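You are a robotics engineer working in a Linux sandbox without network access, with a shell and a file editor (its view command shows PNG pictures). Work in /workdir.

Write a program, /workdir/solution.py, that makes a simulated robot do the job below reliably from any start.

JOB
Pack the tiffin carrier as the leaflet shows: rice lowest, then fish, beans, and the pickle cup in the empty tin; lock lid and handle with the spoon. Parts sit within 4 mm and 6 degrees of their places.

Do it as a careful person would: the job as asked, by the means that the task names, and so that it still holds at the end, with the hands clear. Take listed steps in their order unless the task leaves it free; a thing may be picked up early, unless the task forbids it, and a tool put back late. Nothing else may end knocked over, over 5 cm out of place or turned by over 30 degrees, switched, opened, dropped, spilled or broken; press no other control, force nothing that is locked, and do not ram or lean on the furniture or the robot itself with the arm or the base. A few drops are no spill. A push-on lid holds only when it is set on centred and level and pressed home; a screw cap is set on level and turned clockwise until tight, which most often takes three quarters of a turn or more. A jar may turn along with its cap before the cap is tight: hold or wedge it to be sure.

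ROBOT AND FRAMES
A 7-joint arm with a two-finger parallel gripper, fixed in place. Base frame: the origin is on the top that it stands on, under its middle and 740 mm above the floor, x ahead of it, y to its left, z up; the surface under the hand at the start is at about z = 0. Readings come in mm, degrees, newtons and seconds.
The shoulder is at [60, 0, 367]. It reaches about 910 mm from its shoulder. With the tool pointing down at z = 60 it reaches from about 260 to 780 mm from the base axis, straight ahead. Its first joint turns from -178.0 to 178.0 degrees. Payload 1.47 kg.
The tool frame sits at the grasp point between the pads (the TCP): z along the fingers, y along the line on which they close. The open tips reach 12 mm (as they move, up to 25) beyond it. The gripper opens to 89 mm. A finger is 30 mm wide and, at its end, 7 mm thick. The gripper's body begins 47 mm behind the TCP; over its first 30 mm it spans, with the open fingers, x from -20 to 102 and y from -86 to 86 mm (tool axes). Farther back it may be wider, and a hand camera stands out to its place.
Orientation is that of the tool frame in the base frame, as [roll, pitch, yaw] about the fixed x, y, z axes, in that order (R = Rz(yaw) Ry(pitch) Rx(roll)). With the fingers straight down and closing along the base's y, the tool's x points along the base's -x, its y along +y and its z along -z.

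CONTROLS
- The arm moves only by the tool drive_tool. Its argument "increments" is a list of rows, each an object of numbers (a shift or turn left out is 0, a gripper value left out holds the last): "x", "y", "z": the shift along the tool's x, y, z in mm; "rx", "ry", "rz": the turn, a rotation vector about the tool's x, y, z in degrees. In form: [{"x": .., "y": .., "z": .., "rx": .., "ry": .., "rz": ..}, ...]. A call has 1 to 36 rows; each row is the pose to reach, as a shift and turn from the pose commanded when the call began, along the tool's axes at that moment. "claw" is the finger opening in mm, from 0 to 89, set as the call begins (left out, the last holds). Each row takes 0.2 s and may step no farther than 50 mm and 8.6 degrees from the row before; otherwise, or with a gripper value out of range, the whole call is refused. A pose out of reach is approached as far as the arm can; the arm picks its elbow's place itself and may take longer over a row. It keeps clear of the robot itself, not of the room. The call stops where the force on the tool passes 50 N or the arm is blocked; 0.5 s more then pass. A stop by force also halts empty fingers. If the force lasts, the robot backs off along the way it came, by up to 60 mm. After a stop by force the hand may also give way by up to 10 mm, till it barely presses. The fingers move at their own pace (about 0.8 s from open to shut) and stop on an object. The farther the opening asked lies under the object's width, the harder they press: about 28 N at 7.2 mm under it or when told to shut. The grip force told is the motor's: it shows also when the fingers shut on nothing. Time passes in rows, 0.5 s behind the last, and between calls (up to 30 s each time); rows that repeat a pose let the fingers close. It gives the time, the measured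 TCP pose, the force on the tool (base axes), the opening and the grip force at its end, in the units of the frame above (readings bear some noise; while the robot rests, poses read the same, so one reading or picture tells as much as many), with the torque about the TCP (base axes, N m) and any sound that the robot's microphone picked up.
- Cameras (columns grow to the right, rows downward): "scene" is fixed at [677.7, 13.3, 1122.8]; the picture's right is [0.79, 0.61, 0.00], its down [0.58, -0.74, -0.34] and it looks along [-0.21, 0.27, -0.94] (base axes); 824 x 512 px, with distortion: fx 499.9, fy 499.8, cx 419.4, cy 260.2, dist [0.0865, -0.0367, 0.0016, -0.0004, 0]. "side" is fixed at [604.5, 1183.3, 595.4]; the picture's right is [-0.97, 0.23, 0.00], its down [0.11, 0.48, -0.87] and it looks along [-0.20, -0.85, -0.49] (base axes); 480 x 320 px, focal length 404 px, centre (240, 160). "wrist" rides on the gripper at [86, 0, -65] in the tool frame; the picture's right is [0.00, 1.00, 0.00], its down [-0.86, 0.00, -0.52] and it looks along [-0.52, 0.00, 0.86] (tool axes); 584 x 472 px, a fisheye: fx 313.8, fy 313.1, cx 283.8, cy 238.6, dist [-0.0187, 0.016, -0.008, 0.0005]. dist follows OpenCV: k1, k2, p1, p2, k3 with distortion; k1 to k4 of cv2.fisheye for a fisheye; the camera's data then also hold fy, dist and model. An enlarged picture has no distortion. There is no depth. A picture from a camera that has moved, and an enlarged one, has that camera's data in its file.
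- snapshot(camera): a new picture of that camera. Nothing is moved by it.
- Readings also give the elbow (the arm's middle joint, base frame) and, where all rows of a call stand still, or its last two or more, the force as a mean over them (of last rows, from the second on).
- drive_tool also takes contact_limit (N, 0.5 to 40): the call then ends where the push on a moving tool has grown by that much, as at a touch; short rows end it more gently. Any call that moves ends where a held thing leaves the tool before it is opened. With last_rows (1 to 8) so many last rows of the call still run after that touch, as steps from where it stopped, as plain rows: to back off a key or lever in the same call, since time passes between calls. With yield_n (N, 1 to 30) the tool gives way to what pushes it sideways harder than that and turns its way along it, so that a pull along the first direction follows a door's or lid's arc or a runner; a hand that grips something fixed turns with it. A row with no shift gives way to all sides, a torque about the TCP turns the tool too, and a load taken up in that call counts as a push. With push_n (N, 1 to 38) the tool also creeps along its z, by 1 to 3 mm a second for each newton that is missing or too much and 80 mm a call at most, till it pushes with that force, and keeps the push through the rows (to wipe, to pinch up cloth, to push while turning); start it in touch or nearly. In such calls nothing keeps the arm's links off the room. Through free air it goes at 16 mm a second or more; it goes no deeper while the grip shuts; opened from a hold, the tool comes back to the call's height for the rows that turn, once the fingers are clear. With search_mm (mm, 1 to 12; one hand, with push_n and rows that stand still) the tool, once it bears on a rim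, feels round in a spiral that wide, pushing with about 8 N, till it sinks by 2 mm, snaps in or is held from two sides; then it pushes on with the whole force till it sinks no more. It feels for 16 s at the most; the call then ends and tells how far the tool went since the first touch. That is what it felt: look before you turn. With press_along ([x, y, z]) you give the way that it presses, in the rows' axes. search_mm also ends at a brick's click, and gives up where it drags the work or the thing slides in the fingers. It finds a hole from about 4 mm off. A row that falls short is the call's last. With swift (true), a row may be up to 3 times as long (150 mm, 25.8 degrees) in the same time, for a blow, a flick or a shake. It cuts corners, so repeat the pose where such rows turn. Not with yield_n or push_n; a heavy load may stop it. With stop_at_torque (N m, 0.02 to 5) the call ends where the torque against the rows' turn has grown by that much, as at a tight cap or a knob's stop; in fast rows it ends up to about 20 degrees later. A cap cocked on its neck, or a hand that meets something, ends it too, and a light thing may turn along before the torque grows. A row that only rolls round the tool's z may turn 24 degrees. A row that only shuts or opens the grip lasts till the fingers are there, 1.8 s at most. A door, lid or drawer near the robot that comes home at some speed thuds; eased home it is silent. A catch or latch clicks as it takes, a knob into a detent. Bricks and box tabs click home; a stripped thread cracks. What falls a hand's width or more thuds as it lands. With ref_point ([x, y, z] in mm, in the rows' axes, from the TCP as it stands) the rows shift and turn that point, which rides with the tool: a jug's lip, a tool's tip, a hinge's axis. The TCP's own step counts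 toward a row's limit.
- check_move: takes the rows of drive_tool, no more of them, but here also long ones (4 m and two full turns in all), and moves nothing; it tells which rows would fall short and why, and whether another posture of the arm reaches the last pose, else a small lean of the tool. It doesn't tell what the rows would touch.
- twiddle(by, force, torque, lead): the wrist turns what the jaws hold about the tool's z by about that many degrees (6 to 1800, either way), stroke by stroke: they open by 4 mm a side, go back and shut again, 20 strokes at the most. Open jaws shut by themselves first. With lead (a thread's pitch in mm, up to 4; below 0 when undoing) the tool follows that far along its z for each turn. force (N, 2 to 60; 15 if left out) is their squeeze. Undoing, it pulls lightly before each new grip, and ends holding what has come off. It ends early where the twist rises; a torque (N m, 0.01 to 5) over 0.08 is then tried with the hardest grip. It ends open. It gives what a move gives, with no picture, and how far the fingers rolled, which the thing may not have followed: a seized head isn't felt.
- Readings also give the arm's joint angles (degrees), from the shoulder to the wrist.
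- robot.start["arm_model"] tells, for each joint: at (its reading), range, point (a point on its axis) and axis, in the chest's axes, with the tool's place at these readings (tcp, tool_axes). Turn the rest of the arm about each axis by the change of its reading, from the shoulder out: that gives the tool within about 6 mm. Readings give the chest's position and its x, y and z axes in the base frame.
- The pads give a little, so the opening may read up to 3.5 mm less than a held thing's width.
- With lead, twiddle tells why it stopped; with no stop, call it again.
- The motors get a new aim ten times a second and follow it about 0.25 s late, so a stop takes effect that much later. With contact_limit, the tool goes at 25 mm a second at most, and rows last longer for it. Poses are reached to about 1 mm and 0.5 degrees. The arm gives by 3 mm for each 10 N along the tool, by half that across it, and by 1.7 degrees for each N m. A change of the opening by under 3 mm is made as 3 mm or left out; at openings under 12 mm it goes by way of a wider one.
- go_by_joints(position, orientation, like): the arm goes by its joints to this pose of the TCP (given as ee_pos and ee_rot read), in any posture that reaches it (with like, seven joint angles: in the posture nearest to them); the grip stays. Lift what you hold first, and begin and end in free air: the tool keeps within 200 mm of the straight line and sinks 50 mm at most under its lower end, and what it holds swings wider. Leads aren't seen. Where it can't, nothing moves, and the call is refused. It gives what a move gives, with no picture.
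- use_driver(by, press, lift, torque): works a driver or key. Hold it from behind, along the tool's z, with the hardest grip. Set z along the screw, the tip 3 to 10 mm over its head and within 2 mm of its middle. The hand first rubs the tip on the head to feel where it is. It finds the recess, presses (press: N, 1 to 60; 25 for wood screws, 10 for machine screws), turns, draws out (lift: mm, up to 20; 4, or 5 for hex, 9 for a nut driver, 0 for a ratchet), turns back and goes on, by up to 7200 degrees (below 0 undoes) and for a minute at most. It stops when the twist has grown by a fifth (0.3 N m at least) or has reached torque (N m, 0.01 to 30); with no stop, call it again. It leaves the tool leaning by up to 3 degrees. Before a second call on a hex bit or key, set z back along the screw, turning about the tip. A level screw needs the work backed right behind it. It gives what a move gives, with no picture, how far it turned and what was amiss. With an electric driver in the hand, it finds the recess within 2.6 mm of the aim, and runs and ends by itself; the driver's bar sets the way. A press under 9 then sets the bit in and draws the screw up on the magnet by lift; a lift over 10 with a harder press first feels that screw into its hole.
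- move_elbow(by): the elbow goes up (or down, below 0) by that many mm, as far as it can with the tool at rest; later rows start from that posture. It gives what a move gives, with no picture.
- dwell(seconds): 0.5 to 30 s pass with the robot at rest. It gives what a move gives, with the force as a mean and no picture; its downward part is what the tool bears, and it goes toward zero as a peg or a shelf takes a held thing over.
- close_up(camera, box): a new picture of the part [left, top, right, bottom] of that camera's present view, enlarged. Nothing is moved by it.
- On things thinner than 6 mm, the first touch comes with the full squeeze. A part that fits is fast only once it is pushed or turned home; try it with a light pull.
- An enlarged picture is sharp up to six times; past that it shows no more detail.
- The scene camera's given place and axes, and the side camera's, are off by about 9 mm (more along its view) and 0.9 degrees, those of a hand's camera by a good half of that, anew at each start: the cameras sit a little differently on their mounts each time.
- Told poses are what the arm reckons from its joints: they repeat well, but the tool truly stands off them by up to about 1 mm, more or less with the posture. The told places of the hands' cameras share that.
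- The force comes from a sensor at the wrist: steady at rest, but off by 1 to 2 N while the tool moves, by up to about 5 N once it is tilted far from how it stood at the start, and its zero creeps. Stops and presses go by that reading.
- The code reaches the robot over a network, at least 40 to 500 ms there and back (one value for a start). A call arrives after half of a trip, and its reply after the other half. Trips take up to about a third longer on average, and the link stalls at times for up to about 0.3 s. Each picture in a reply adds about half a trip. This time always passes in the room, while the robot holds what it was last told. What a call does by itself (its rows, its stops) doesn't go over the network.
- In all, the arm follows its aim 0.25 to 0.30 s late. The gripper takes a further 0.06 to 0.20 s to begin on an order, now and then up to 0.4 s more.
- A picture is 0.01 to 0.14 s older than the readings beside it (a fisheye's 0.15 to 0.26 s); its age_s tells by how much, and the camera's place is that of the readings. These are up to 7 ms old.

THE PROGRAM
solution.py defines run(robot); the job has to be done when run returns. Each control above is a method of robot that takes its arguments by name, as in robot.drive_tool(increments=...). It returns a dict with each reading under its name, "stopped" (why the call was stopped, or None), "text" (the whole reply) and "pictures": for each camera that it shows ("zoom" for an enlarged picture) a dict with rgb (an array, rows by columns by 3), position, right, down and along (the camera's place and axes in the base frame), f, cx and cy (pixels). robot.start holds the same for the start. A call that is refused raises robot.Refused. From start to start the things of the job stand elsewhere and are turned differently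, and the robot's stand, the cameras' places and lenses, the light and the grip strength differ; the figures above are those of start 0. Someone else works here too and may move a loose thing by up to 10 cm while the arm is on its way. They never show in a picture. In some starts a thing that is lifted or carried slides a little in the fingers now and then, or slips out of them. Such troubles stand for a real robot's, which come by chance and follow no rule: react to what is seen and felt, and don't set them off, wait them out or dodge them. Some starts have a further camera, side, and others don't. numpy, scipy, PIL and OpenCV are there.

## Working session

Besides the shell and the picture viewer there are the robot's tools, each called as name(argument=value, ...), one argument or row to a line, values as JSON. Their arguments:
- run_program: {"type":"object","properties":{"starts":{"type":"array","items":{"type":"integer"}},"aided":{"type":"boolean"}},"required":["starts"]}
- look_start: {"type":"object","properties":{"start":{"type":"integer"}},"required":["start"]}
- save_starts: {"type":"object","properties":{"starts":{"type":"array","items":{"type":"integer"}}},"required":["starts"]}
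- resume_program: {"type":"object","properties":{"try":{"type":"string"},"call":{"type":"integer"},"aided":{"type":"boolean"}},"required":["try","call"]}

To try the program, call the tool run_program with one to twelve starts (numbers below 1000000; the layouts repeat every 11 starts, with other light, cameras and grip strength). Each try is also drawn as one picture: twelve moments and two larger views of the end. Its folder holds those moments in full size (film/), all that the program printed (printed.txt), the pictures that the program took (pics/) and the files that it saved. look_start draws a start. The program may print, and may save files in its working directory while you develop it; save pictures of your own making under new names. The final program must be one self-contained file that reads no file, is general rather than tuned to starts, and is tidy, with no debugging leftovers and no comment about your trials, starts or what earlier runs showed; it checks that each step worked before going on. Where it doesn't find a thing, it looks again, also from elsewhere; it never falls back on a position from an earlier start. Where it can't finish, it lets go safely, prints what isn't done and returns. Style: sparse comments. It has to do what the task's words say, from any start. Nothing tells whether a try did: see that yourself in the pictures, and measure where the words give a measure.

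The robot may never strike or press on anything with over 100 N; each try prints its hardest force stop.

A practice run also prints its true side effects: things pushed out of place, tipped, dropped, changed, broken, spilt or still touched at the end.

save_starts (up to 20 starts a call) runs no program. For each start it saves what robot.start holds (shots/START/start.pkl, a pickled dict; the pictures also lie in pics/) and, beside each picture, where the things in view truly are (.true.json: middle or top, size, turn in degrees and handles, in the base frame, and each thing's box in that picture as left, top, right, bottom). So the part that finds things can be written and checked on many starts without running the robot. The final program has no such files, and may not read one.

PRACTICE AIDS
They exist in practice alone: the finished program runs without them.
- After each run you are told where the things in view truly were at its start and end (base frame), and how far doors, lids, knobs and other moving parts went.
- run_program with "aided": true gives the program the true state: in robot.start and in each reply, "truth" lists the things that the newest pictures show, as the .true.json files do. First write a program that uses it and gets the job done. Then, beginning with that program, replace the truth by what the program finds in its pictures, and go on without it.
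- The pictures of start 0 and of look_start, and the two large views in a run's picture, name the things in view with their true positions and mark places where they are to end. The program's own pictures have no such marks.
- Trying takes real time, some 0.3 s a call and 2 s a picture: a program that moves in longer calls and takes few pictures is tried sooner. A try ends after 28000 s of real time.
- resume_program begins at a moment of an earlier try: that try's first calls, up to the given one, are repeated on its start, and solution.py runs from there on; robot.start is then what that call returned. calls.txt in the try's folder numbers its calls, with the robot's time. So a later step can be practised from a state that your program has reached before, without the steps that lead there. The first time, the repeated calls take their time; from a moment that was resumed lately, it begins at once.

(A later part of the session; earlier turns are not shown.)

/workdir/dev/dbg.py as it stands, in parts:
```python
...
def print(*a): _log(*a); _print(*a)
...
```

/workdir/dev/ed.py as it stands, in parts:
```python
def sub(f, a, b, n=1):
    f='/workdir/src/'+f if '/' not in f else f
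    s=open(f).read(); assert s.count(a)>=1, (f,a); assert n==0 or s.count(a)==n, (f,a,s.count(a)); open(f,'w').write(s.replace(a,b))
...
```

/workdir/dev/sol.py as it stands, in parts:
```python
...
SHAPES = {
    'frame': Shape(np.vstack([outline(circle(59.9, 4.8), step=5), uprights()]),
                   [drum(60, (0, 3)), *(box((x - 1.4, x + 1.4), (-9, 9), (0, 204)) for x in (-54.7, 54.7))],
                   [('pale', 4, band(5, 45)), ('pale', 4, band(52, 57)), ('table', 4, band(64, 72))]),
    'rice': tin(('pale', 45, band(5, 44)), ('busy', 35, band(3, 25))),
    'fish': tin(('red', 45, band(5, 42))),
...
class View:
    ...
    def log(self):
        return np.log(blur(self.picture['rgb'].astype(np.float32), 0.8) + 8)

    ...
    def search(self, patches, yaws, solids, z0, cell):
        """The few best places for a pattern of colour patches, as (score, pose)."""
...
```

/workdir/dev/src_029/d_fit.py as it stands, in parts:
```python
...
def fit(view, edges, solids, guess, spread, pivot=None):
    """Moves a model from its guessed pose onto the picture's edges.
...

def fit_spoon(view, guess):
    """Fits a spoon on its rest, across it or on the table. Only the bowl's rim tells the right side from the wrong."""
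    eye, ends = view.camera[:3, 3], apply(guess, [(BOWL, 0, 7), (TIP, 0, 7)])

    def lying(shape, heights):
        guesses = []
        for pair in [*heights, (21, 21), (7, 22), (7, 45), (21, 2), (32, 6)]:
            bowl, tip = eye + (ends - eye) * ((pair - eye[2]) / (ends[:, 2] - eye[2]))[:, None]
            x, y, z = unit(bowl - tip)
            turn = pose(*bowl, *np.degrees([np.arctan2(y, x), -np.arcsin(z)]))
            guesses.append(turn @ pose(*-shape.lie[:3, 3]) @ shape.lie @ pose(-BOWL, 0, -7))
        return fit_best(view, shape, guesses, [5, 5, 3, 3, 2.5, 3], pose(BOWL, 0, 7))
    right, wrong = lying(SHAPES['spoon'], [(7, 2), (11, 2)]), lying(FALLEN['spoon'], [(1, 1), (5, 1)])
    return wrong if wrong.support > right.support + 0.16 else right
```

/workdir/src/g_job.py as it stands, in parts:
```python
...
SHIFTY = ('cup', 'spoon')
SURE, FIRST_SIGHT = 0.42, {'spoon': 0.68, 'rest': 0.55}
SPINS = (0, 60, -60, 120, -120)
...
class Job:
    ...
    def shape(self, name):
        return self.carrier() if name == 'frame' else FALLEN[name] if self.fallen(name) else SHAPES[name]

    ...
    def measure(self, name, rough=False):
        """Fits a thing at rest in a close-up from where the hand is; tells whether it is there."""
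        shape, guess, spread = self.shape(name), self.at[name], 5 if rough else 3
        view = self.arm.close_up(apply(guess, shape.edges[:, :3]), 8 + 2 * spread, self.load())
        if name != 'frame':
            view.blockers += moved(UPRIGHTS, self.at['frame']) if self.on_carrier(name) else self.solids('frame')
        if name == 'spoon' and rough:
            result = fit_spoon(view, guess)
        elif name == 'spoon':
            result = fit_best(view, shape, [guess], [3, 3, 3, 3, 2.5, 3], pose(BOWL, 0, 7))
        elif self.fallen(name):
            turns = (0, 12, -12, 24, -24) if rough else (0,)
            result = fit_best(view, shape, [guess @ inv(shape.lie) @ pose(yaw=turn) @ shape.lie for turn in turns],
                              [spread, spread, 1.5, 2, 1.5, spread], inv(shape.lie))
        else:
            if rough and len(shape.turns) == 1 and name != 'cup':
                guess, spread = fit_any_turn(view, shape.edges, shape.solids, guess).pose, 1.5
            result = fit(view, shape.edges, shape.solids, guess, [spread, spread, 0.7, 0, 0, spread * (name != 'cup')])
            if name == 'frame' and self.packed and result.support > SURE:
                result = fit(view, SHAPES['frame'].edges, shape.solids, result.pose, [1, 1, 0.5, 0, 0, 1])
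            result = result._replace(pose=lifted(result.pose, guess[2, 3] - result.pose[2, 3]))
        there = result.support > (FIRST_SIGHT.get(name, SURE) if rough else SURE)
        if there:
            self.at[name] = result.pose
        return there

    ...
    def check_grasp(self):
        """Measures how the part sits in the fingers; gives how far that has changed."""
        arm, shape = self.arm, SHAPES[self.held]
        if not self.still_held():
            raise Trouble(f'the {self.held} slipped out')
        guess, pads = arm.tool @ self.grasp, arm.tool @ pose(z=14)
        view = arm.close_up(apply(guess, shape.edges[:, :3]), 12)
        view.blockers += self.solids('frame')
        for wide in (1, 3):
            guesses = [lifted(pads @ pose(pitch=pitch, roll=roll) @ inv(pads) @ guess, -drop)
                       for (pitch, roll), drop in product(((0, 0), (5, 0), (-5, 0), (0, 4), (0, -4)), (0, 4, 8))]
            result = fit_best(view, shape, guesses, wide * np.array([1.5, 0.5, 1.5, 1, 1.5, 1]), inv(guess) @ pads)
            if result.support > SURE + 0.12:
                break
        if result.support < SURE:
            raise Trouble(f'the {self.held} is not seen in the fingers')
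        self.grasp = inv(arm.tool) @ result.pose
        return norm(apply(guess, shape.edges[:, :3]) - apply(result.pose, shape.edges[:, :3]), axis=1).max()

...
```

```bash
cd /workdir/dev; cat > t_sup.py <<'EOF'
import glob,re,sys,collections,numpy as np
np.set_printoptions(precision=2,suppress=True,linewidth=170)
S=collections.defaultdict(list)
for d in sorted(glob.glob('/workdir/runs/0*_start*')):
    if not re.search('/(%s)_'%sys.argv[1],d): continue
    last=None
    for l in open(d+'/log.txt'):
        m=re.match(r'\[\d+ \d+\] (measure|grasp) (\w+) v(\d+) ([\d.]+)',l)
        if m:
            if m[1]=='measure':
                v=[float(x) for x in re.findall(r'-?\d+\.?\d*',l[m.end():])]
                n=6 if l[m.end():].split(']')[0].count('.')>4 else 4
                if len(v)>n+1 and np.hypot(v[0]-v[n],v[1]-v[n+1])>6: S['FALSE',m[2]].append((-float(m[4]),d[-11:],m[3])); continue
            else: last=m[2]
            S[m[1],m[2]].append((float(m[4]),d[-11:],m[3]))
        m=re.match(r'\[\d+ \d+\] (seat|window) v(\d+) ([\d.]+)',l)
        if m: S[m[1],last].append((float(m[3]),d[-11:],m[2]))
for k in sorted(S):
    s=sorted(S[k]); print(k,len(s),np.percentile([a[0] for a in s],[10,50]),*['%.2f %s:%s'%a for a in s[:4]],sep='  ')
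EOF
python3 t_sup.py '018|029|031'
```

```text
('FALSE', 'beans')  3  [-0.18 -0.17]  -0.18 018_start13:41  -0.17 018_start16:39  -0.08 018_start26:49
('FALSE', 'empty')  2  [-0.06 -0.05]  -0.06 029_start54:58  -0.04 018_start20:57
('FALSE', 'fish')  1  [-0.18 -0.18]  -0.18 018_start21:33
('FALSE', 'frame')  7  [-0.24 -0.21]  -0.24 018_start18:103  -0.24 029_start51:79  -0.23 018_start18:73  -0.21 018_start18:88
('FALSE', 'handle')  36  [-0.23 -0.13]  -0.25 018_start12:189  -0.25 018_start12:237  -0.24 018_start12:176  -0.24 018_start12:177
('FALSE', 'rice')  1  [-0.06 -0.06]  -0.06 029_start57:21
('grasp', 'beans')  69  [0.72 0.77]  0.62 029_start58:42  0.67 018_start14:50  0.68 029_start58:43  0.69 018_start19:50
('grasp', 'cup')  71  [0.71 0.75]  0.66 018_start21:79  0.68 018_start18:65  0.70 018_start11:67  0.70 018_start21:78
('grasp', 'empty')  68  [0.65 0.73]  0.59 031_start70:62  0.60 018_start21:66  0.60 018_start26:72  0.60 029_start54:67
('grasp', 'fish')  74  [0.69 0.76]  0.64 018_start18:31  0.65 018_start18:32  0.65 018_start19:36  0.68 018_start21:42
('grasp', 'handle')  75  [0.56 0.6 ]  0.50 018_start19:100  0.51 018_start19:99  0.54 018_start18:96  0.54 029_start57:104
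('grasp', 'lid')  65  [0.73 0.8 ]  0.68 029_start52:80  0.70 018_start18:83  0.70 029_start55:82  0.71 018_start18:82
('grasp', 'rice')  74  [0.67 0.74]  0.60 018_start21:24  0.62 018_start21:25  0.63 018_start11:18  0.65 029_start54:24
('grasp', 'spoon')  129  [0.62 0.72]  0.52 031_start70:119  0.54 031_start70:115  0.55 031_start70:118  0.57 029_start54:124
('measure', 'beans')  56  [0.79 0.84]  0.67 018_start18:40  0.71 029_start51:45  0.77 018_start13:46  0.78 018_start13:61
('measure', 'cup')  61  [0.63 0.71]  0.60 018_start21:88  0.60 018_start21:94  0.61 018_start21:85  0.61 018_start21:91
('measure', 'empty')  46  [0.72 0.81]  0.69 018_start18:52  0.70 029_start58:51  0.71 018_start26:69  0.71 029_start56:51
('measure', 'fish')  61  [0.77 0.84]  0.59 031_start81:33  0.70 018_start18:28  0.73 031_start70:35  0.74 029_start51:33
('measure', 'frame')  650  [0.57 0.65]  0.34 029_start51:77  0.36 018_start18:71  0.37 018_start26:62  0.38 031_start81:149
('measure', 'handle')  44  [0.57 0.61]  0.45 018_start18:92  0.51 018_start19:95  0.56 018_start21:113  0.56 029_start52:88
('measure', 'lid')  48  [0.79 0.85]  0.72 018_start18:79  0.73 029_start61:75  0.75 018_start26:94  0.78 018_start17:76
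('measure', 'rest')  47  [0.66 0.71]  0.61 018_start19:109  0.62 029_start52:103  0.65 029_start51:113  0.65 031_start81:116
('measure', 'rice')  49  [0.71 0.79]  0.67 029_start60:15  0.68 018_start18:15  0.68 029_start55:19  0.69 029_start58:15
('measure', 'spoon')  66  [0.61 0.84]  0.52 018_start17:137  0.53 018_start17:119  0.54 018_start17:128  0.54 018_start17:146
('seat', 'beans')  23  [0.75 0.84]  0.21 018_start26:63  0.72 018_start18:46  0.74 029_start51:51  0.79 018_start21:57
('seat', 'cup')  36  [0.57 0.64]  0.56 018_start21:87  0.56 018_start21:90  0.57 018_start21:93  0.57 018_start21:96
('seat', 'empty')  22  [0.7  0.79]  0.65 029_start51:63  0.66 018_start18:58  0.70 018_start26:75  0.72 018_start21:69
('seat', 'fish')  23  [0.79 0.86]  0.73 018_start18:34  0.75 029_start51:39  0.79 018_start21:45  0.81 018_start16:33
('seat', 'handle')  20  [0.55 0.6 ]  0.50 018_start19:102  0.53 029_start58:97  0.55 029_start60:94  0.55 031_start81:107
('seat', 'lid')  21  [0.76 0.83]  0.74 018_start26:100  0.76 018_start18:85  0.76 029_start51:91  0.78 029_start54:97
('seat', 'rice')  24  [0.6  0.64]  0.54 018_start19:27  0.58 018_start20:27  0.59 029_start52:23  0.61 018_start11:21
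('seat', 'spoon')  20  [0.68 0.72]  0.65 018_start21:140  0.65 031_start70:121  0.68 029_start57:124  0.68 031_start81:236
('window', 'spoon')  22  [0.14 0.61]  0.00 031_start70:117  0.06 018_start26:126  0.14 029_start52:109  0.15 029_start52:114
```

```bash
cd /workdir/dev; cat ed.py; python3 - <<'EOF'
from ed import *
sub('d_fit.py','''def fit_spoon(view, guess):
    """Fits a spoon on its rest, across it or on the table. Only the bowl's rim tells the right side from the wrong."""''','''def fit_spoon(view, guess, may_be_upturned):
    """Fits a spoon on its rest, across it or on the table. Only the bowl's inner rim tells which side is up."""''')
sub('d_fit.py','''    return wrong if wrong.support > right.support + 0.16 else right
''','''    if may_be_upturned and right.support < 0.76 * wrong.support:
        return wrong
    return right._replace(support=max(right.support, min(wrong.support, right.support / 0.8)))
''')
sub('g_job.py','result = fit_spoon(view, guess)','result = fit_spoon(view, guess, name in self.lost)')
sub('g_job.py','''            if name == 'frame' and self.packed and result.support > SURE:
                result = fit(view, SHAPES['frame'].edges, shape.solids, result.pose, [1, 1, 0.5, 0, 0, 1])
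''','''            if name == 'frame' and self.packed:
                bare = fit(view, SHAPES['frame'].edges, shape.solids, result.pose, [1, 1, 0.5, 0, 0, 1])
                result = bare._replace(support=(result.support + bare.support) / 2 - 0.02)
''')
sub('g_job.py',"SURE, FIRST_SIGHT = 0.42,","SURE, FIRST_SIGHT = 0.4,")
sub('g_job.py',"if result.support > SURE + 0.12:","if result.support > SURE + 0.14:")
EOF
grep -n "SURE" ../src/*.py
```

```text
def sub(f, a, b, n=1):
    f='/workdir/src/'+f if '/' not in f else f
    s=open(f).read(); assert s.count(a)>=1, (f,a); assert n==0 or s.count(a)==n, (f,a,s.count(a)); open(f,'w').write(s.replace(a,b))
def between(f, a, b, new):
    f='/workdir/src/'+f if '/' not in f else f
    s=open(f).read(); assert s.count(a)==1,(a,s.count(a)); i=s.index(a); j=s.index(b,i+1) if b else len(s); open(f,'w').write(s[:i]+new+s[j:])
../src/g_job.py:86:SURE, FIRST_SIGHT = 0.4, {'spoon': 0.68, 'rest': 0.55}
../src/g_job.py:226:        there = result.support > (FIRST_SIGHT.get(name, SURE) if rough else SURE)
../src/g_job.py:268:            if result.support < SURE:
../src/g_job.py:359:            if result.support > SURE + 0.14:
../src/g_job.py:361:        if result.support < SURE:
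../src/g_job.py:572:        if result.support > SURE:
../src/g_job.py:598:        if result.support > SURE and shift < allowed and turn < 5:
../src/g_job.py:600:        elif result.support > SURE:
```

```bash
cd /workdir/dev; python3 - <<'EOF'
from ed import *
sub('d_fit.py','''    return right._replace(support=max(right.support, min(wrong.support, right.support / 0.8)))
''','''    return right._replace(support=max(right.support, wrong.support))
''')
sub('g_job.py',"support=(result.support + bare.support) / 2 - 0.02)","support=0.6 * result.support + 0.4 * bare.support)")
EOF
cd ..; python3 dev/build.py dev/dbg.py; grep -n "fit_spoon" dev/*.py | grep -v sol.py | head
```

```text
dev/dbg.py:48:_fs = fit_spoon
dev/dbg.py:49:def fit_spoon(*a):
dev/t_sp5.py:17:        sol.fit_best=fb; sol.fit_spoon(v,d['fits'][0]['guess']); sol.fit_best=old
```

run_program(
  starts=[82,83,84,85,86,87,88,89,90,91,92],
  aided=true,
)

```text
start 82: the program ran to its end; ended at 771 s after 346 calls; force stops 0; side effects: none; picture: runs/032_start82/film.png
truly, at the start (base frame, mm): carrier frame middle [354.0, 261.0, 106.0], turned -111.0 degrees; rice tin middle [453.0, 60.0, 23.0], turned -164.0 degrees; chilli fish tin middle [453.0, 456.0, 23.0], turned -156.0 degrees; bean tin middle [274.0, 75.0, 23.0], turned -93.0 degrees; empty tin middle [251.0, 471.0, 23.0], turned 166.0 degrees; pickle cup middle [506.0, -92.0, 15.0], turned 167.0 degrees; carrier lid middle [239.0, -129.0, 13.0], turned 92.0 degrees; carrying handle middle [442.0, 650.0, 30.0], turned -69.0 degrees; locking spoon middle [485.0, 264.0, 19.0], turned 83.0 degrees; spoon rest middle [483.0, 252.0, 10.0], turned 83.0 degrees
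truly, at the end (base frame, mm): carrier frame middle [355.0, 261.0, 106.0], turned -111.0 degrees; rice tin middle [356.0, 262.0, 27.0], turned -111.0 degrees; chilli fish tin middle [355.0, 261.0, 67.0], turned -111.0 degrees; bean tin middle [355.0, 260.0, 107.0], turned 69.0 degrees; empty tin middle [356.0, 262.0, 147.0], turned -111.0 degrees; pickle cup middle [354.0, 261.0, 144.0], turned -154.0 degrees; carrier lid middle [355.0, 261.0, 177.0], turned -111.0 degrees; carrying handle middle [355.0, 262.0, 207.0], turned -111.0 degrees; locking spoon middle [361.0, 275.0, 190.0], turned 69.0 degrees; spoon rest middle [483.0, 252.0, 10.0], turned 83.0 degrees; leaflet middle [16.0, 477.0, 133.0], turned 88.0 degrees
The carrier is packed and locked.

start 83: the program ran to its end; ended at 774 s after 335 calls; force stops 0; side effects: none; picture: runs/032_start83/film.png
truly, at the start (base frame, mm): carrier frame middle [469.0, 60.0, 106.0], turned -24.0 degrees; rice tin middle [403.0, -206.0, 23.0], turned -120.0 degrees; chilli fish tin middle [659.0, 136.0, 23.0], turned 75.0 degrees; bean tin middle [281.0, -44.0, 23.0], turned 52.0 degrees; empty tin middle [552.0, 250.0, 23.0], turned 32.0 degrees; pickle cup middle [215.0, -336.0, 15.0], turned 119.0 degrees; carrier lid middle [131.0, -180.0, 13.0], turned 55.0 degrees; carrying handle middle [727.0, 319.0, 30.0], turned -13.0 degrees; locking spoon middle [553.0, -68.0, 19.0], turned 55.0 degrees; spoon rest middle [546.0, -78.0, 10.0], turned 55.0 degrees
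truly, at the end (base frame, mm): carrier frame middle [469.0, 60.0, 106.0], turned -25.0 degrees; rice tin middle [469.0, 60.0, 27.0], turned -25.0 degrees; chilli fish tin middle [470.0, 60.0, 67.0], turned -24.0 degrees; bean tin middle [470.0, 60.0, 107.0], turned -24.0 degrees; empty tin middle [470.0, 60.0, 147.0], turned -24.0 degrees; pickle cup middle [468.0, 60.0, 144.0], turned -176.0 degrees; carrier lid middle [469.0, 60.0, 177.0], turned 156.0 degrees; carrying handle middle [471.0, 60.0, 207.0], turned -25.0 degrees; locking spoon middle [483.0, 52.0, 190.0], turned -25.0 degrees; leaflet middle [259.0, 329.0, 133.0], turned 62.0 degrees; spoon rest middle [546.0, -78.0, 10.0], turned 55.0 degrees
The carrier is packed and locked.

start 84: the program ran to its end; ended at 789 s after 361 calls; force stops 0; side effects: none; picture: runs/032_start84/film.png
truly, at the start (base frame, mm): carrier frame middle [243.0, 305.0, 106.0], turned -180.0 degrees; rice tin middle [481.0, 11.0, 23.0], turned 126.0 degrees; chilli fish tin middle [435.0, 470.0, 23.0], turned 34.0 degrees; bean tin middle [205.0, 116.0, 23.0], turned 55.0 degrees; empty tin middle [252.0, 489.0, 23.0], turned 136.0 degrees; pickle cup middle [366.0, -161.0, 15.0], turned -33.0 degrees; carrier lid middle [249.0, -116.0, 13.0], turned 78.0 degrees; carrying handle middle [216.0, 726.0, 30.0], turned 18.0 degrees; locking spoon middle [356.0, 237.0, 19.0], turned 77.0 degrees; leaflet middle [22.0, 476.0, 133.0], turned 95.0 degrees
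truly, at the end (base frame, mm): carrier frame middle [243.0, 306.0, 106.0], turned -180.0 degrees; rice tin middle [244.0, 306.0, 27.0], turned 180.0 degrees; chilli fish tin middle [243.0, 307.0, 67.0], turned 0.0 degrees; bean tin middle [244.0, 306.0, 107.0], turned 1.0 degrees; empty tin middle [244.0, 305.0, 147.0], turned 0.0 degrees; pickle cup middle [243.0, 306.0, 144.0], turned 27.0 degrees; carrier lid middle [244.0, 306.0, 177.0], turned -180.0 degrees; carrying handle middle [244.0, 306.0, 207.0], turned 0.0 degrees; locking spoon middle [259.0, 305.0, 190.0], turned 0.0 degrees; spoon rest middle [354.0, 225.0, 10.0], turned 77.0 degrees; leaflet middle [22.0, 476.0, 133.0], turned 95.0 degrees
Trouble: the fish has moved.
The carrier is packed and locked.

start 85: the program ran to its end; ended at 816 s after 355 calls; force stops 0; side effects: none; picture: runs/032_start85/film.png
truly, at the start (base frame, mm): carrier frame middle [481.0, -152.0, 106.0], turned -64.0 degrees; rice tin middle [264.0, -346.0, 23.0], turned 150.0 degrees; chilli fish tin middle [616.0, -299.0, 23.0], turned 179.0 degrees; bean tin middle [283.0, -178.0, 23.0], turned 10.0 degrees; empty tin middle [658.0, -127.0, 23.0], turned -15.0 degrees; pickle cup middle [97.0, -410.0, 15.0], turned -9.0 degrees; carrier lid middle [56.0, -308.0, 13.0], turned -3.0 degrees; carrying handle middle [808.0, -288.0, 30.0], turned 155.0 degrees; locking spoon middle [522.0, -415.0, 19.0], turned -12.0 degrees; spoon rest middle [510.0, -412.0, 10.0], turned -12.0 degrees; leaflet middle [620.0, 97.0, 133.0], turned 13.0 degrees
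truly, at the end (base frame, mm): carrier frame middle [482.0, -152.0, 106.0], turned -63.0 degrees; rice tin middle [482.0, -152.0, 27.0], turned 117.0 degrees; chilli fish tin middle [483.0, -152.0, 67.0], turned 116.0 degrees; bean tin middle [483.0, -152.0, 107.0], turned -63.0 degrees; empty tin middle [483.0, -152.0, 147.0], turned -63.0 degrees; pickle cup middle [482.0, -152.0, 144.0], turned 129.0 degrees; carrier lid middle [482.0, -151.0, 177.0], turned 117.0 degrees; carrying handle middle [483.0, -152.0, 207.0], turned 116.0 degrees; locking spoon middle [488.0, -166.0, 190.0], turned -63.0 degrees; leaflet middle [620.0, 97.0, 133.0], turned 13.0 degrees; spoon rest middle [510.0, -412.0, 10.0], turned -12.0 degrees
Trouble: the arm was stopped.
The carrier is packed and locked.

start 86: the program ran to its end; ended at 857 s after 391 calls; force stops 0; side effects: none; picture: runs/032_start86/film.png
truly, at the start (base frame, mm): carrier frame middle [442.0, 45.0, 106.0], turned -35.0 degrees; rice tin middle [336.0, -207.0, 23.0], turned -33.0 degrees; chilli fish tin middle [670.0, 80.0, 23.0], turned -151.0 degrees; bean tin middle [294.0, -34.0, 23.0], turned -128.0 degrees; empty tin middle [565.0, 172.0, 23.0], turned 39.0 degrees; pickle cup middle [304.0, -380.0, 15.0], turned 86.0 degrees; carrier lid middle [164.0, -337.0, 13.0], turned 84.0 degrees; carrying handle middle [771.0, 171.0, 30.0], turned 118.0 degrees; locking spoon middle [522.0, -75.0, 19.0], turned 42.0 degrees; spoon rest middle [513.0, -83.0, 10.0], turned 42.0 degrees; leaflet middle [328.0, 330.0, 133.0], turned 44.0 degrees
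truly, at the end (base frame, mm): carrier frame middle [442.0, 45.0, 106.0], turned -35.0 degrees; rice tin middle [443.0, 45.0, 27.0], turned -35.0 degrees; chilli fish tin middle [442.0, 46.0, 67.0], turned 145.0 degrees; bean tin middle [443.0, 44.0, 107.0], turned -35.0 degrees; empty tin middle [442.0, 44.0, 147.0], turned -35.0 degrees; pickle cup middle [442.0, 46.0, 144.0], turned 142.0 degrees; carrier lid middle [442.0, 44.0, 177.0], turned 145.0 degrees; carrying handle middle [444.0, 44.0, 207.0], turned 144.0 degrees; locking spoon middle [454.0, 36.0, 190.0], turned -35.0 degrees; leaflet middle [328.0, 330.0, 133.0], turned 44.0 degrees; spoon rest middle [513.0, -83.0, 10.0], turned 41.0 degrees
Trouble: the rice slipped out.
Trouble: the handle slipped out.
The carrier is packed and locked.

start 87: the program ran to its end; ended at 892 s after 359 calls; force stops 0; side effects: none; picture: runs/032_start87/film.png
truly, at the start (base frame, mm): carrier frame middle [369.0, 171.0, 106.0], turned -75.0 degrees; rice tin middle [521.0, -22.0, 23.0], turned -158.0 degrees; chilli fish tin middle [491.0, 418.0, 23.0], turned -95.0 degrees; bean tin middle [293.0, 18.0, 23.0], turned 90.0 degrees; empty tin middle [345.0, 362.0, 23.0], turned 94.0 degrees; pickle cup middle [549.0, -144.0, 15.0], turned 93.0 degrees; carrier lid middle [268.0, -167.0, 13.0], turned 92.0 degrees; carrying handle middle [482.0, 570.0, 30.0], turned -10.0 degrees; locking spoon middle [529.0, 232.0, 19.0], turned 94.0 degrees; spoon rest middle [530.0, 220.0, 10.0], turned 94.0 degrees
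truly, at the end (base frame, mm): carrier frame middle [370.0, 171.0, 106.0], turned -75.0 degrees; rice tin middle [370.0, 172.0, 27.0], turned -75.0 degrees; chilli fish tin middle [371.0, 172.0, 67.0], turned -75.0 degrees; bean tin middle [370.0, 172.0, 107.0], turned -75.0 degrees; empty tin middle [370.0, 171.0, 147.0], turned 105.0 degrees; pickle cup middle [370.0, 172.0, 144.0], turned -164.0 degrees; carrier lid middle [369.0, 172.0, 177.0], turned 106.0 degrees; carrying handle middle [371.0, 172.0, 207.0], turned 105.0 degrees; locking spoon middle [365.0, 186.0, 190.0], turned 105.0 degrees; spoon rest middle [530.0, 220.0, 10.0], turned 94.0 degrees; leaflet middle [148.0, 366.0, 133.0], turned 91.0 degrees
Trouble: the empty has moved.
The carrier is packed and locked.

start 88: the program ran to its end; ended at 824 s after 335 calls; force stops 0; side effects: none; picture: runs/032_start88/film.png
truly, at the start (base frame, mm): carrier frame middle [347.0, 258.0, 106.0], turned -38.0 degrees; rice tin middle [556.0, 8.0, 23.0], turned 59.0 degrees; chilli fish tin middle [497.0, 540.0, 23.0], turned -136.0 degrees; bean tin middle [283.0, 82.0, 23.0], turned 65.0 degrees; empty tin middle [268.0, 480.0, 23.0], turned -59.0 degrees; pickle cup middle [407.0, 66.0, 15.0], turned -23.0 degrees; carrier lid middle [266.0, -117.0, 13.0], turned 79.0 degrees; carrying handle middle [263.0, 713.0, 30.0], turned 42.0 degrees; locking spoon middle [519.0, 228.0, 19.0], turned 80.0 degrees; spoon rest middle [517.0, 216.0, 10.0], turned 80.0 degrees
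truly, at the end (base frame, mm): carrier frame middle [347.0, 258.0, 106.0], turned -38.0 degrees; rice tin middle [348.0, 258.0, 27.0], turned -38.0 degrees; chilli fish tin middle [348.0, 259.0, 67.0], turned 142.0 degrees; bean tin middle [347.0, 259.0, 107.0], turned -39.0 degrees; empty tin middle [347.0, 260.0, 147.0], turned 142.0 degrees; pickle cup middle [346.0, 258.0, 144.0], turned -32.0 degrees; carrier lid middle [347.0, 259.0, 177.0], turned 142.0 degrees; carrying handle middle [348.0, 259.0, 207.0], turned -38.0 degrees; locking spoon middle [359.0, 249.0, 190.0], turned -38.0 degrees; spoon rest middle [517.0, 216.0, 10.0], turned 80.0 degrees
Trouble: the beans has moved.
The carrier is packed and locked.

start 89: the program ran to its end; ended at 732 s after 340 calls; force stops 0; side effects: none; picture: runs/032_start89/film.png
truly, at the start (base frame, mm): carrier frame middle [442.0, -19.0, 106.0], turned -41.0 degrees; rice tin middle [382.0, -203.0, 23.0], turned 146.0 degrees; chilli fish tin middle [682.0, 58.0, 23.0], turned 20.0 degrees; bean tin middle [259.0, -111.0, 23.0], turned 49.0 degrees; empty tin middle [532.0, 160.0, 23.0], turned -66.0 degrees; pickle cup middle [318.0, -296.0, 15.0], turned -68.0 degrees; carrier lid middle [151.0, -312.0, 13.0], turned -131.0 degrees; carrying handle middle [676.0, 308.0, 30.0], turned -178.0 degrees; locking spoon middle [557.0, -99.0, 19.0], turned 53.0 degrees; spoon rest middle [549.0, -109.0, 10.0], turned 53.0 degrees
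truly, at the end (base frame, mm): carrier frame middle [442.0, -19.0, 106.0], turned -42.0 degrees; rice tin middle [442.0, -19.0, 27.0], turned 138.0 degrees; chilli fish tin middle [442.0, -19.0, 67.0], turned -41.0 degrees; bean tin middle [442.0, -18.0, 107.0], turned -41.0 degrees; empty tin middle [442.0, -18.0, 147.0], turned -41.0 degrees; pickle cup middle [442.0, -18.0, 144.0], turned -20.0 degrees; carrier lid middle [443.0, -19.0, 177.0], turned -41.0 degrees; carrying handle middle [443.0, -19.0, 207.0], turned 139.0 degrees; locking spoon middle [453.0, -28.0, 190.0], turned -42.0 degrees; spoon rest middle [549.0, -109.0, 10.0], turned 52.0 degrees
The carrier is packed and locked.

start 90: the program ran to its end; ended at 946 s after 407 calls; force stops 0; side effects: none; picture: runs/032_start90/film.png
truly, at the start (base frame, mm): carrier frame middle [423.0, 133.0, 106.0], turned -64.0 degrees; rice tin middle [403.0, -111.0, 23.0], turned 32.0 degrees; chilli fish tin middle [750.0, 219.0, 23.0], turned 69.0 degrees; bean tin middle [240.0, 75.0, 23.0], turned 47.0 degrees; empty tin middle [586.0, 258.0, 23.0], turned -128.0 degrees; pickle cup middle [295.0, -323.0, 15.0], turned -143.0 degrees; carrier lid middle [227.0, -198.0, 13.0], turned 15.0 degrees; carrying handle middle [661.0, 399.0, 30.0], turned 55.0 degrees; locking spoon middle [558.0, -9.0, 19.0], turned 38.0 degrees; spoon rest middle [548.0, -16.0, 10.0], turned 38.0 degrees
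truly, at the end (base frame, mm): carrier frame middle [423.0, 133.0, 106.0], turned -64.0 degrees; rice tin middle [423.0, 133.0, 27.0], turned -64.0 degrees; chilli fish tin middle [423.0, 133.0, 67.0], turned -65.0 degrees; bean tin middle [422.0, 134.0, 107.0], turned -64.0 degrees; empty tin middle [423.0, 133.0, 147.0], turned 115.0 degrees; pickle cup middle [422.0, 134.0, 144.0], turned -117.0 degrees; carrier lid middle [424.0, 133.0, 177.0], turned 115.0 degrees; carrying handle middle [423.0, 133.0, 207.0], turned -65.0 degrees; locking spoon middle [429.0, 119.0, 190.0], turned -64.0 degrees; leaflet middle [378.0, 462.0, 133.0], turned 51.0 degrees; spoon rest middle [548.0, -16.0, 10.0], turned 38.0 degrees
Trouble: the fish has moved.
Trouble: the arm was stopped.
Trouble: the fish slipped out.
The carrier is packed and locked.

start 91: the program ran to its end; ended at 786 s after 352 calls; force stops 0; side effects: none; picture: runs/032_start91/film.png
truly, at the start (base frame, mm): carrier frame middle [432.0, 105.0, 106.0], turned 41.0 degrees; rice tin middle [385.0, -80.0, 23.0], turned -101.0 degrees; chilli fish tin middle [703.0, 281.0, 23.0], turned -151.0 degrees; bean tin middle [236.0, 54.0, 23.0], turned 48.0 degrees; empty tin middle [512.0, 220.0, 23.0], turned -40.0 degrees; pickle cup middle [349.0, -281.0, 15.0], turned 140.0 degrees; carrier lid middle [181.0, -150.0, 13.0], turned 91.0 degrees; carrying handle middle [553.0, 407.0, 30.0], turned -81.0 degrees; locking spoon middle [617.0, 8.0, 19.0], turned 43.0 degrees; leaflet middle [315.0, 430.0, 133.0], turned 42.0 degrees
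truly, at the end (base frame, mm): carrier frame middle [432.0, 105.0, 106.0], turned 41.0 degrees; rice tin middle [432.0, 105.0, 27.0], turned 40.0 degrees; chilli fish tin middle [432.0, 105.0, 67.0], turned -140.0 degrees; bean tin middle [431.0, 104.0, 107.0], turned 40.0 degrees; empty tin middle [432.0, 105.0, 147.0], turned 40.0 degrees; pickle cup middle [434.0, 104.0, 144.0], turned -180.0 degrees; carrier lid middle [431.0, 105.0, 177.0], turned -140.0 degrees; carrying handle middle [432.0, 106.0, 207.0], turned -139.0 degrees; locking spoon middle [444.0, 113.0, 190.0], turned 40.0 degrees; leaflet middle [315.0, 430.0, 133.0], turned 42.0 degrees; spoon rest middle [608.0, 0.0, 10.0], turned 43.0 degrees
Trouble: the beans slipped out.
The carrier is packed and locked.

start 92: the program ran to its end; ended at 798 s after 358 calls; force stops 0; side effects: none; picture: runs/032_start92/film.png
truly, at the start (base frame, mm): carrier frame middle [489.0, -241.0, 106.0], turned 140.0 degrees; rice tin middle [183.0, -179.0, 23.0], turned 141.0 degrees; chilli fish tin middle [705.0, -524.0, 23.0], turned -131.0 degrees; bean tin middle [410.0, -92.0, 23.0], turned 140.0 degrees; empty tin middle [629.0, -368.0, 23.0], turned 158.0 degrees; pickle cup middle [358.0, -270.0, 15.0], turned 119.0 degrees; carrier lid middle [257.0, 84.0, 13.0], turned -44.0 degrees; carrying handle middle [493.0, -460.0, 30.0], turned 20.0 degrees; locking spoon middle [287.0, -376.0, 19.0], turned -54.0 degrees; leaflet middle [786.0, -114.0, 133.0], turned -35.0 degrees; spoon rest middle [280.0, -366.0, 10.0], turned -54.0 degrees
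truly, at the end (base frame, mm): carrier frame middle [488.0, -242.0, 106.0], turned 139.0 degrees; rice tin middle [488.0, -240.0, 27.0], turned 139.0 degrees; chilli fish tin middle [489.0, -242.0, 67.0], turned -41.0 degrees; bean tin middle [489.0, -241.0, 107.0], turned 138.0 degrees; empty tin middle [488.0, -242.0, 147.0], turned 138.0 degrees; pickle cup middle [490.0, -243.0, 144.0], turned -162.0 degrees; carrier lid middle [489.0, -241.0, 177.0], turned -42.0 degrees; carrying handle middle [489.0, -243.0, 207.0], turned -41.0 degrees; locking spoon middle [499.0, -252.0, 190.0], turned -41.0 degrees; spoon rest middle [280.0, -366.0, 10.0], turned -54.0 degrees; leaflet middle [786.0, -114.0, 133.0], turned -35.0 degrees
The carrier is packed and locked.
```

```bash
cd /workdir; cp -r src dev/src_032; python3 dev/sumry.py 032; python3 dev/t_sup.py 032 | cut -c1-150; for s in 85 86 90 91; do echo == $s; W=200 dev/lg 032_start$s | grep -v 'search v' | grep -B5 -A7 'Trouble' ; done
```

```text
82 L5 OK 771s
83 L6 OK 773s
84 L7 60:mv fish 67 | 61:Trouble: the fish has moved. | OK 788s
85 L8 190:SLIP | 190:Trouble: the arm was stopped. | OK 815s
86 L9 35:SLIP | 35:Trouble: the rice slipped out. | 292:SLIP | 292:Trouble: the handle slipped out. | OK 856s
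87 L10 146:mv empty 55 | 147:Trouble: the empty has moved. | 152:wrong empty | OK 891s
88 L0 104:mv beans 76 | 105:Trouble: the beans has moved. | OK 823s
89 L1 OK 731s
90 L2 71:mv fish 79 | 72:Trouble: the fish has moved. | 90:SLIP | 90:Trouble: the arm was stopped. | 108:SLIP | 108:Trouble: the fish slipped out. | OK 945s
91 L3 112:SLIP | 112:Trouble: the beans slipped out. | OK 786s
92 L4 78:down fish | OK 797s
('FALSE', 'beans')  1  [-0.09 -0.09]  -0.09 032_start88:41
('FALSE', 'empty')  1  [-0.06 -0.06]  -0.06 032_start87:57
('FALSE', 'fish')  2  [-0.12 -0.12]  -0.12 032_start84:27  -0.12 032_start90:33
('grasp', 'beans')  34  [0.7 0.8]  0.64 032_start85:48  0.66 032_start91:50  0.69 032_start85:49  0.70 032_start88:51
('grasp', 'cup')  38  [0.71 0.76]  0.68 032_start83:69  0.69 032_start91:74  0.70 032_start84:70  0.70 032_start85:70
('grasp', 'empty')  35  [0.69 0.74]  0.64 032_start87:67  0.65 032_start87:66  0.69 032_start84:61  0.69 032_start90:79
('grasp', 'fish')  35  [0.69 0.78]  0.66 032_start88:30  0.67 032_start92:40  0.69 032_start88:32  0.69 032_start88:33
('grasp', 'handle')  38  [0.53 0.59]  0.50 032_start88:96  0.50 032_start90:120  0.51 032_start85:103  0.51 032_start90:121
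('grasp', 'lid')  33  [0.7  0.78]  0.65 032_start85:92  0.69 032_start88:86  0.69 032_start88:87  0.70 032_start85:91
('grasp', 'rice')  34  [0.69 0.74]  0.66 032_start85:24  0.66 032_start87:25  0.67 032_start87:24  0.68 032_start92:22
('grasp', 'spoon')  58  [0.67 0.77]  0.63 032_start91:117  0.65 032_start90:138  0.65 032_start92:116  0.66 032_start91:118
('measure', 'beans')  25  [0.8  0.84]  0.70 032_start88:47  0.78 032_start86:46  0.80 032_start85:45  0.80 032_start88:46
('measure', 'cup')  29  [0.65 0.69]  0.58 032_start85:68  0.64 032_start88:70  0.65 032_start85:69  0.65 032_start86:70
('measure', 'empty')  23  [0.74 0.82]  0.71 032_start91:59  0.72 032_start82:52  0.73 032_start88:59  0.76 032_start84:57
('measure', 'fish')  30  [0.79 0.82]  0.70 032_start88:29  0.72 032_start92:37  0.75 032_start82:27  0.79 032_start91:29
('measure', 'frame')  280  [0.58 0.65]  0.44 032_start90:124  0.47 032_start84:81  0.50 032_start90:99  0.51 032_start84:93
('measure', 'handle')  24  [0.56 0.62]  0.48 032_start88:94  0.56 032_start90:115  0.56 032_start90:116  0.57 032_start88:95
('measure', 'lid')  22  [0.79 0.85]  0.74 032_start83:78  0.76 032_start92:86  0.79 032_start88:83  0.81 032_start91:82
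('measure', 'rest')  11  [0.64 0.7 ]  0.63 032_start88:108  0.64 032_start82:104  0.69 032_start86:117  0.70 032_start83:103
('measure', 'rice')  24  [0.7  0.76]  0.67 032_start88:17  0.68 032_start89:17  0.70 032_start82:15  0.70 032_start87:21
('measure', 'spoon')  22  [0.81 0.86]  0.79 032_start92:113  0.80 032_start85:114  0.81 032_start91:109  0.83 032_start89:106
('seat', 'beans')  11  [0.8  0.84]  0.77 032_start88:53  0.80 032_start87:51  0.81 032_start83:48  0.83 032_start90:70
('seat', 'cup')  16  [0.6  0.66]  0.59 032_start87:84  0.60 032_start84:77  0.61 032_start87:81  0.62 032_start84:80
('seat', 'empty')  11  [0.73 0.79]  0.72 032_start84:63  0.73 032_start83:60  0.76 032_start87:69  0.77 032_start85:63
('seat', 'fish')  11  [0.81 0.85]  0.78 032_start88:35  0.81 032_start83:36  0.81 032_start84:39  0.81 032_start85:39
('seat', 'handle')  11  [0.55 0.61]  0.54 032_start92:105  0.55 032_start90:123  0.59 032_start85:106  0.59 032_start91:101
('seat', 'lid')  11  [0.79 0.84]  0.79 032_start84:92  0.79 032_start87:96  0.80 032_start88:89  0.82 032_start85:94
('seat', 'rice')  11  [0.57 0.62]  0.57 032_start85:27  0.57 032_start90:27  0.58 032_start92:25  0.59 032_start88:23
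('seat', 'spoon')  11  [0.64 0.72]  0.63 032_start88:118  0.64 032_start90:140  0.67 032_start92:122  0.69 032_start87:125
('window', 'spoon')  11  [0.29 0.63]  0.27 032_start85:119  0.29 032_start92:118  0.54 032_start82:110  0.61 032_start83:109
== 85
[179 447] measure cup v68 0.58 [ 96.3 -411.5 0.5 0. ] ([97.0, -410.0], 0.0, -9.0, 0)
[179 447] take cup polar [-85. 413.1 29. -5. -0. -0. ] grip [ 0. -0. 29. -90. 0. 180.]
[182 453] measure cup v69 0.65 [ 96.4 -411.8 0.7 0. ] ([97.0, -410.0], 0.0, -9.0, 0)
[189 464] grasp cup v70 0.70 d=0.3 off [-0.1 -0.2 -0. 0.1 -0.2 0. ] at [ 96.6 -411.9 19.5 -0.1 0. 0.1] ([97.0, -409.0], 19.0, -9.0, 0) F [-0.6 0.3 -0.4] w 47.2
[190 471] ! drive_tool stopped in row 21: the held thing left the tool [] [348.7, -224.1, 176.7] F [-0.7, -0.2, 0.5] w 15.6 q [-31. -4. -7. 150. -1. 34. 1.]
[190 471] Trouble: the arm was stopped.
[190 471] let go cup [ -2.3 150.4 147.7 -64.1 0.1 0. ] F [-0.7 -0.2 0.5] w 15.6 q [-31. -4. -7. 150. -1. 34. 1.]
[194 478] measure frame v71 0.67 [ 482.2 -154.8 0.2 116.6] ([482.0, -152.0], 0.0, -63.0, 0)
[196 478] survey {'frame': ([482.0, -155.0], 117)}
[199 495] measure cup v75 0.76 [ 359.2 -210.9 0.1 0. ] ([359.0, -209.0], 0.0, 42.0, 0)
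[199 495] take cup polar [-35.2 366. 29. -84.8 0. -0. ] grip [ 0. -0. 29. -120. 0. 180.]
[202 504] measure cup v76 0.69 [ 358.5 -210.4 0.5 0. ] ([359.0, -209.0], 0.0, 42.0, 0)
[209 515] grasp cup v77 0.75 d=0.5 off [-0. 0.3 -0.3 0.3 -0.2 -0. ] at [ 358.1 -210.2 20. 0.1 -0.3 0.1] ([359.0, -209.0], 20.0, 42.0, 0) F [-0.4 -0.1 -0.2] w 48.0
== 86
[26 72] measure rice v14 0.82 [ 334.5 -205.7 0.1 147.1] ([336.0, -207.0], 0.0, -33.0, 0)
[26 72] take rice polar [-44.6 349.5 54. 11.7 0. -0. ] grip [ -0. 47.4 54. 180. 0. 180. ]
[29 78] measure rice v15 0.77 [ 334.5 -205.9 -0.2 147. ] ([336.0, -207.0], 0.0, -33.0, 0)
[35 90] ! drive_tool stopped in row 6: the held thing left the tool [] [309.0, -246.0, 73.6] F [-0.1, 0.3, 0.0] w 0.0 q [-36. 15. -7. 153. 7. 13. -17.]
[35 90] x check_grasp the rice slipped out
[35 90] Trouble: the rice slipped out.
[35 90] let go rice [-55.1 266.5 19.7 1.8 -0.3 -0.1] F [-0.1 0.3 0. ] w 0.0 q [-36. 15. -7. 153. 7. 13. -17.]
[39 98] measure frame v16 0.61 [440.9 45. -0.3 145.2] ([442.0, 45.0], 0.0, -35.0, 0)
[41 98] survey {'frame': ([441.0, 45.0], 145)}
[44 116] measure rice v20 0.81 [ 332.7 -205.7 0.1 148.1] ([334.0, -207.0], 0.0, -32.0, 0)
[44 116] take rice polar [-44.8 349. 54. 12.9 0. -0. ] grip [ -0. 47.4 54. 180. 0. 180. ]
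[47 122] measure rice v21 0.78 [ 332.4 -205.7 -0.1 148.1] ([334.0, -207.0], 0.0, -32.0, 0)
[54 133] grasp rice v22 0.79 d=2.8 off [-0.1 0.3 2.6 1. -0.3 -1.2] at [ 331. -204.6 18.9 149.3 -0.3 -1. ] ([332.0, -207.0], 20.0, -30.0, 0) F [-0.5 0.1 -2.2] w 5.5
--
[283 639] measure handle v96 0.62 [769.4 171.4 -0.3 118.1] ([771.0, 171.0], 0.0, 118.0, 0)
[283 639] take handle polar [ 13.5 727.9 59.8 -75.4 0. 14. ] grip [ 0. 1.9 59.8 180. 0. -166. ]
[286 646] measure handle v97 0.62 [769.3 171.3 -0.3 118.1] ([771.0, 171.0], 0.0, 118.0, 0)
[292 657] ! drive_tool stopped in row 6: the held thing left the tool [] [768.7, 170.7, 83.3] F [0.0, 0.3, 2.4] w 0.0 q [19. 62. -9. 67. 18. 39. 65.]
[292 657] x check_grasp the handle slipped out
[292 657] Trouble: the handle slipped out.
[292 657] let go handle [-198.3 -292.4 23.5 -27.5 0.2 -0. ] F [0. 0.3 2.4] w 0.0 q [19. 62. -9. 67. 18. 39. 65.]
[296 667] measure frame v98 0.59 [440.9 44.5 -0.1 145.2] ([442.0, 45.0], 0.0, -35.0, 0)
[298 667] survey {'frame': ([441.0, 45.0], 145)}
[301 686] measure handle v102 0.63 [773.1 173.5 -0. 118.1] ([775.0, 173.0], 0.0, 118.0, 0)
[301 686] take handle polar [ 13.6 732. 59.8 -75.6 0. 14. ] grip [ 0. 1.9 59.8 180. 0. -166. ]
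[304 694] measure handle v103 0.62 [773.5 173.6 -0.3 117.9] ([775.0, 173.0], 0.0, 118.0, 0)
[311 706] grasp handle v104 0.60 d=1.5 off [ 1.1 0.1 0.3 0.8 -0.8 0.6] at [774.4 174.3 19.9 117.4 -1. -0.9] ([775.0, 173.0], 20.0, 118.0, 1) F [-0.6 0.1 -0.9] w 16.1
== 90
[66 190] survey {'frame': ([423.0, 133.0], 116)}
[69 207] measure fish v32 0.90 [749.2 219.3 0.3 69.2] ([750.0, 219.0], 0.0, 69.0, 0)
[69 207] take fish polar [ 20.1 686.8 54. 49.1 0. -0. ] grip [ 0. 47.4 54. 0. 0. 180. ]
[71 213] ** MOVED fish ([750.0, 219.0], 0.0, 69.0, 0) -> ([739.0, 141.0], 0.0, 67.0, 0)
[72 213] measure fish v33 0.12 [752.4 215.4 0.3 69.5] ([739.0, 141.0], 0.0, 67.0, 0)
[72 213] Trouble: the fish has moved.
[75 220] measure frame v34 0.61 [423.3 132.9 -0.1 115.8] ([423.0, 133.0], 0.0, -64.0, 0)
[77 220] survey {'frame': ([423.0, 133.0], 116), 'fish': ([742.0, 144.0], 0)}
[80 237] measure fish v38 0.87 [738.8 141.2 0.1 66.9] ([739.0, 141.0], 0.0, 67.0, 0)
[80 237] take fish polar [ 14.1 655. 54. 52.8 -0. -0. ] grip [ 0. 47.4 54. 0. 0. 180. ]
[83 243] measure fish v39 0.81 [738.6 141.1 0.1 67. ] ([739.0, 141.0], 0.0, 67.0, 0)
[89 253] grasp fish v40 0.84 d=2.5 off [ 0.5 -1.2 1.2 -0.2 0.1 0.9] at [736.8 140.8 19.3 66.5 0.3 -0.1] ([737.0, 141.0], 19.0, 66.0, 0) F [ 0.1 0.1 -2.4] w 5.5
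[90 258] ! drive_tool stopped in row 5: the held thing left the tool [] [664.6, 166.9, 108.9] F [0.0, 0.1, -0.1] w 0.0 q [ 15. 46. 1. 86. -1. 48. -36.]
[90 258] Trouble: the arm was stopped.
[90 258] let go fish [-115.9 -251.7 53.6 -65.1 0.2 0.1] F [ 0. 0.1 -0.1] w 0.0 q [ 15. 46. 1. 86. -1. 48. -36.]
[94 266] measure frame v41 0.61 [423.6 133. 0.2 115.8] ([423.0, 133.0], 0.0, -64.0, 0)
[96 266] survey {'frame': ([424.0, 133.0], 116), 'fish': ([734.0, 148.0], 0)}
[99 282] measure fish v45 0.88 [729.4 144.1 0.1 63.5] ([730.0, 144.0], 0.0, 63.0, 0)
[99 282] take fish polar [ 14.8 648.4 54. 48.7 -0. -0. ] grip [ 0. 47.4 54. 0. 0. 180. ]
[102 289] measure fish v46 0.81 [729.4 144.1 0.4 63.6] ([730.0, 144.0], 0.0, 63.0, 0)
[108 300] ! drive_tool stopped in row 6: the held thing left the tool [] [686.9, 164.9, 73.9] F [0.0, -0.3, -0.1] w 0.0 q [ 8. 54. 10. 79. -11. 48. -42.]
[108 300] x check_grasp the fish slipped out
[108 300] Trouble: the fish slipped out.
[108 300] let go fish [-123.7 -279.9 20.1 -52.4 0.2 -0.3] F [ 0. -0.3 -0.1] w 0.0 q [ 8. 54. 10. 79. -11. 48. -42.]
[112 309] measure frame v47 0.61 [423.4 133.2 -0.1 115.8] ([423.0, 133.0], 0.0, -64.0, 0)
[114 309] survey {'frame': ([423.0, 133.0], 116)}
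[117 326] measure fish v51 0.88 [729.7 144.2 0.3 61.8] ([730.0, 144.0], 0.0, 62.0, 0)
[117 326] take fish polar [ 14.9 649.7 54. 46.9 0. -0. ] grip [ 0. 47.4 54. 0. 0. 180. ]
[120 332] measure fish v52 0.81 [729.5 144. 0.3 62. ] ([730.0, 144.0], 0.0, 62.0, 0)
[127 344] grasp fish v53 0.86 d=1.6 off [ 0.2 -1.2 0.3 -0.1 -0.4 0.3] at [729.5 144. 19.4 61.9 0.2 -0.2] ([730.0, 144.0], 19.0, 62.0, 0) F [ 0.2 0.1 -2.2] w 5.5
== 91
[102 259] measure beans v40 0.80 [236.2 54.2 0.6 47.9] ([236.0, 54.0], 0.0, 48.0, 0)
[102 259] take beans polar [ 6.3 213.6 55.4 41.6 9. -0. ] grip [ 1.4 -47.4 55.4 -0. 9. 180. ]
[106 270] measure beans v41 0.81 [236.3 54.3 0.3 47.8] ([236.0, 54.0], 0.0, 48.0, 0)
[112 281] ! drive_tool stopped in row 6: the held thing left the tool [] [272.4, 23.6, 75.4] F [-0.1, -0.7, 0.2] w 0.0 q [ 40. 0. -35. 173. -23. 16. -20.]
[112 281] x check_grasp the beans slipped out
[112 281] Trouble: the beans slipped out.
[112 281] let go beans [-181.6 90.1 20.2 7.4 0.1 0.2] F [-0.1 -0.7 0.2] w 0.0 q [ 40. 0. -35. 173. -23. 16. -20.]
[116 291] measure frame v42 0.58 [432.2 104.2 -0. 40.7] ([432.0, 105.0], 0.0, 41.0, 0)
[118 291] survey {'frame': ([432.0, 104.0], 41)}
[121 309] measure beans v46 0.80 [237.3 54.1 0.4 54.9] ([237.0, 54.0], 0.0, 55.0, 0)
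[121 309] take beans polar [ 7.4 218.7 55.4 47.6 9. -0. ] grip [ 1.4 -47.4 55.4 -0. 9. 180. ]
[125 322] measure beans v47 0.84 [237.1 54.3 0.1 54.8] ([237.0, 54.0], 0.0, 55.0, 0)
[132 332] grasp beans v48 0.81 d=2.7 off [-0.6 0.6 -0.1 -0.1 -0.3 -1.1] at [236.6 52.7 19.6 56.2 0.5 0. ] ([237.0, 53.0], 20.0, 56.0, 0) F [-0.3 -1. -1.8] w 5.9
```

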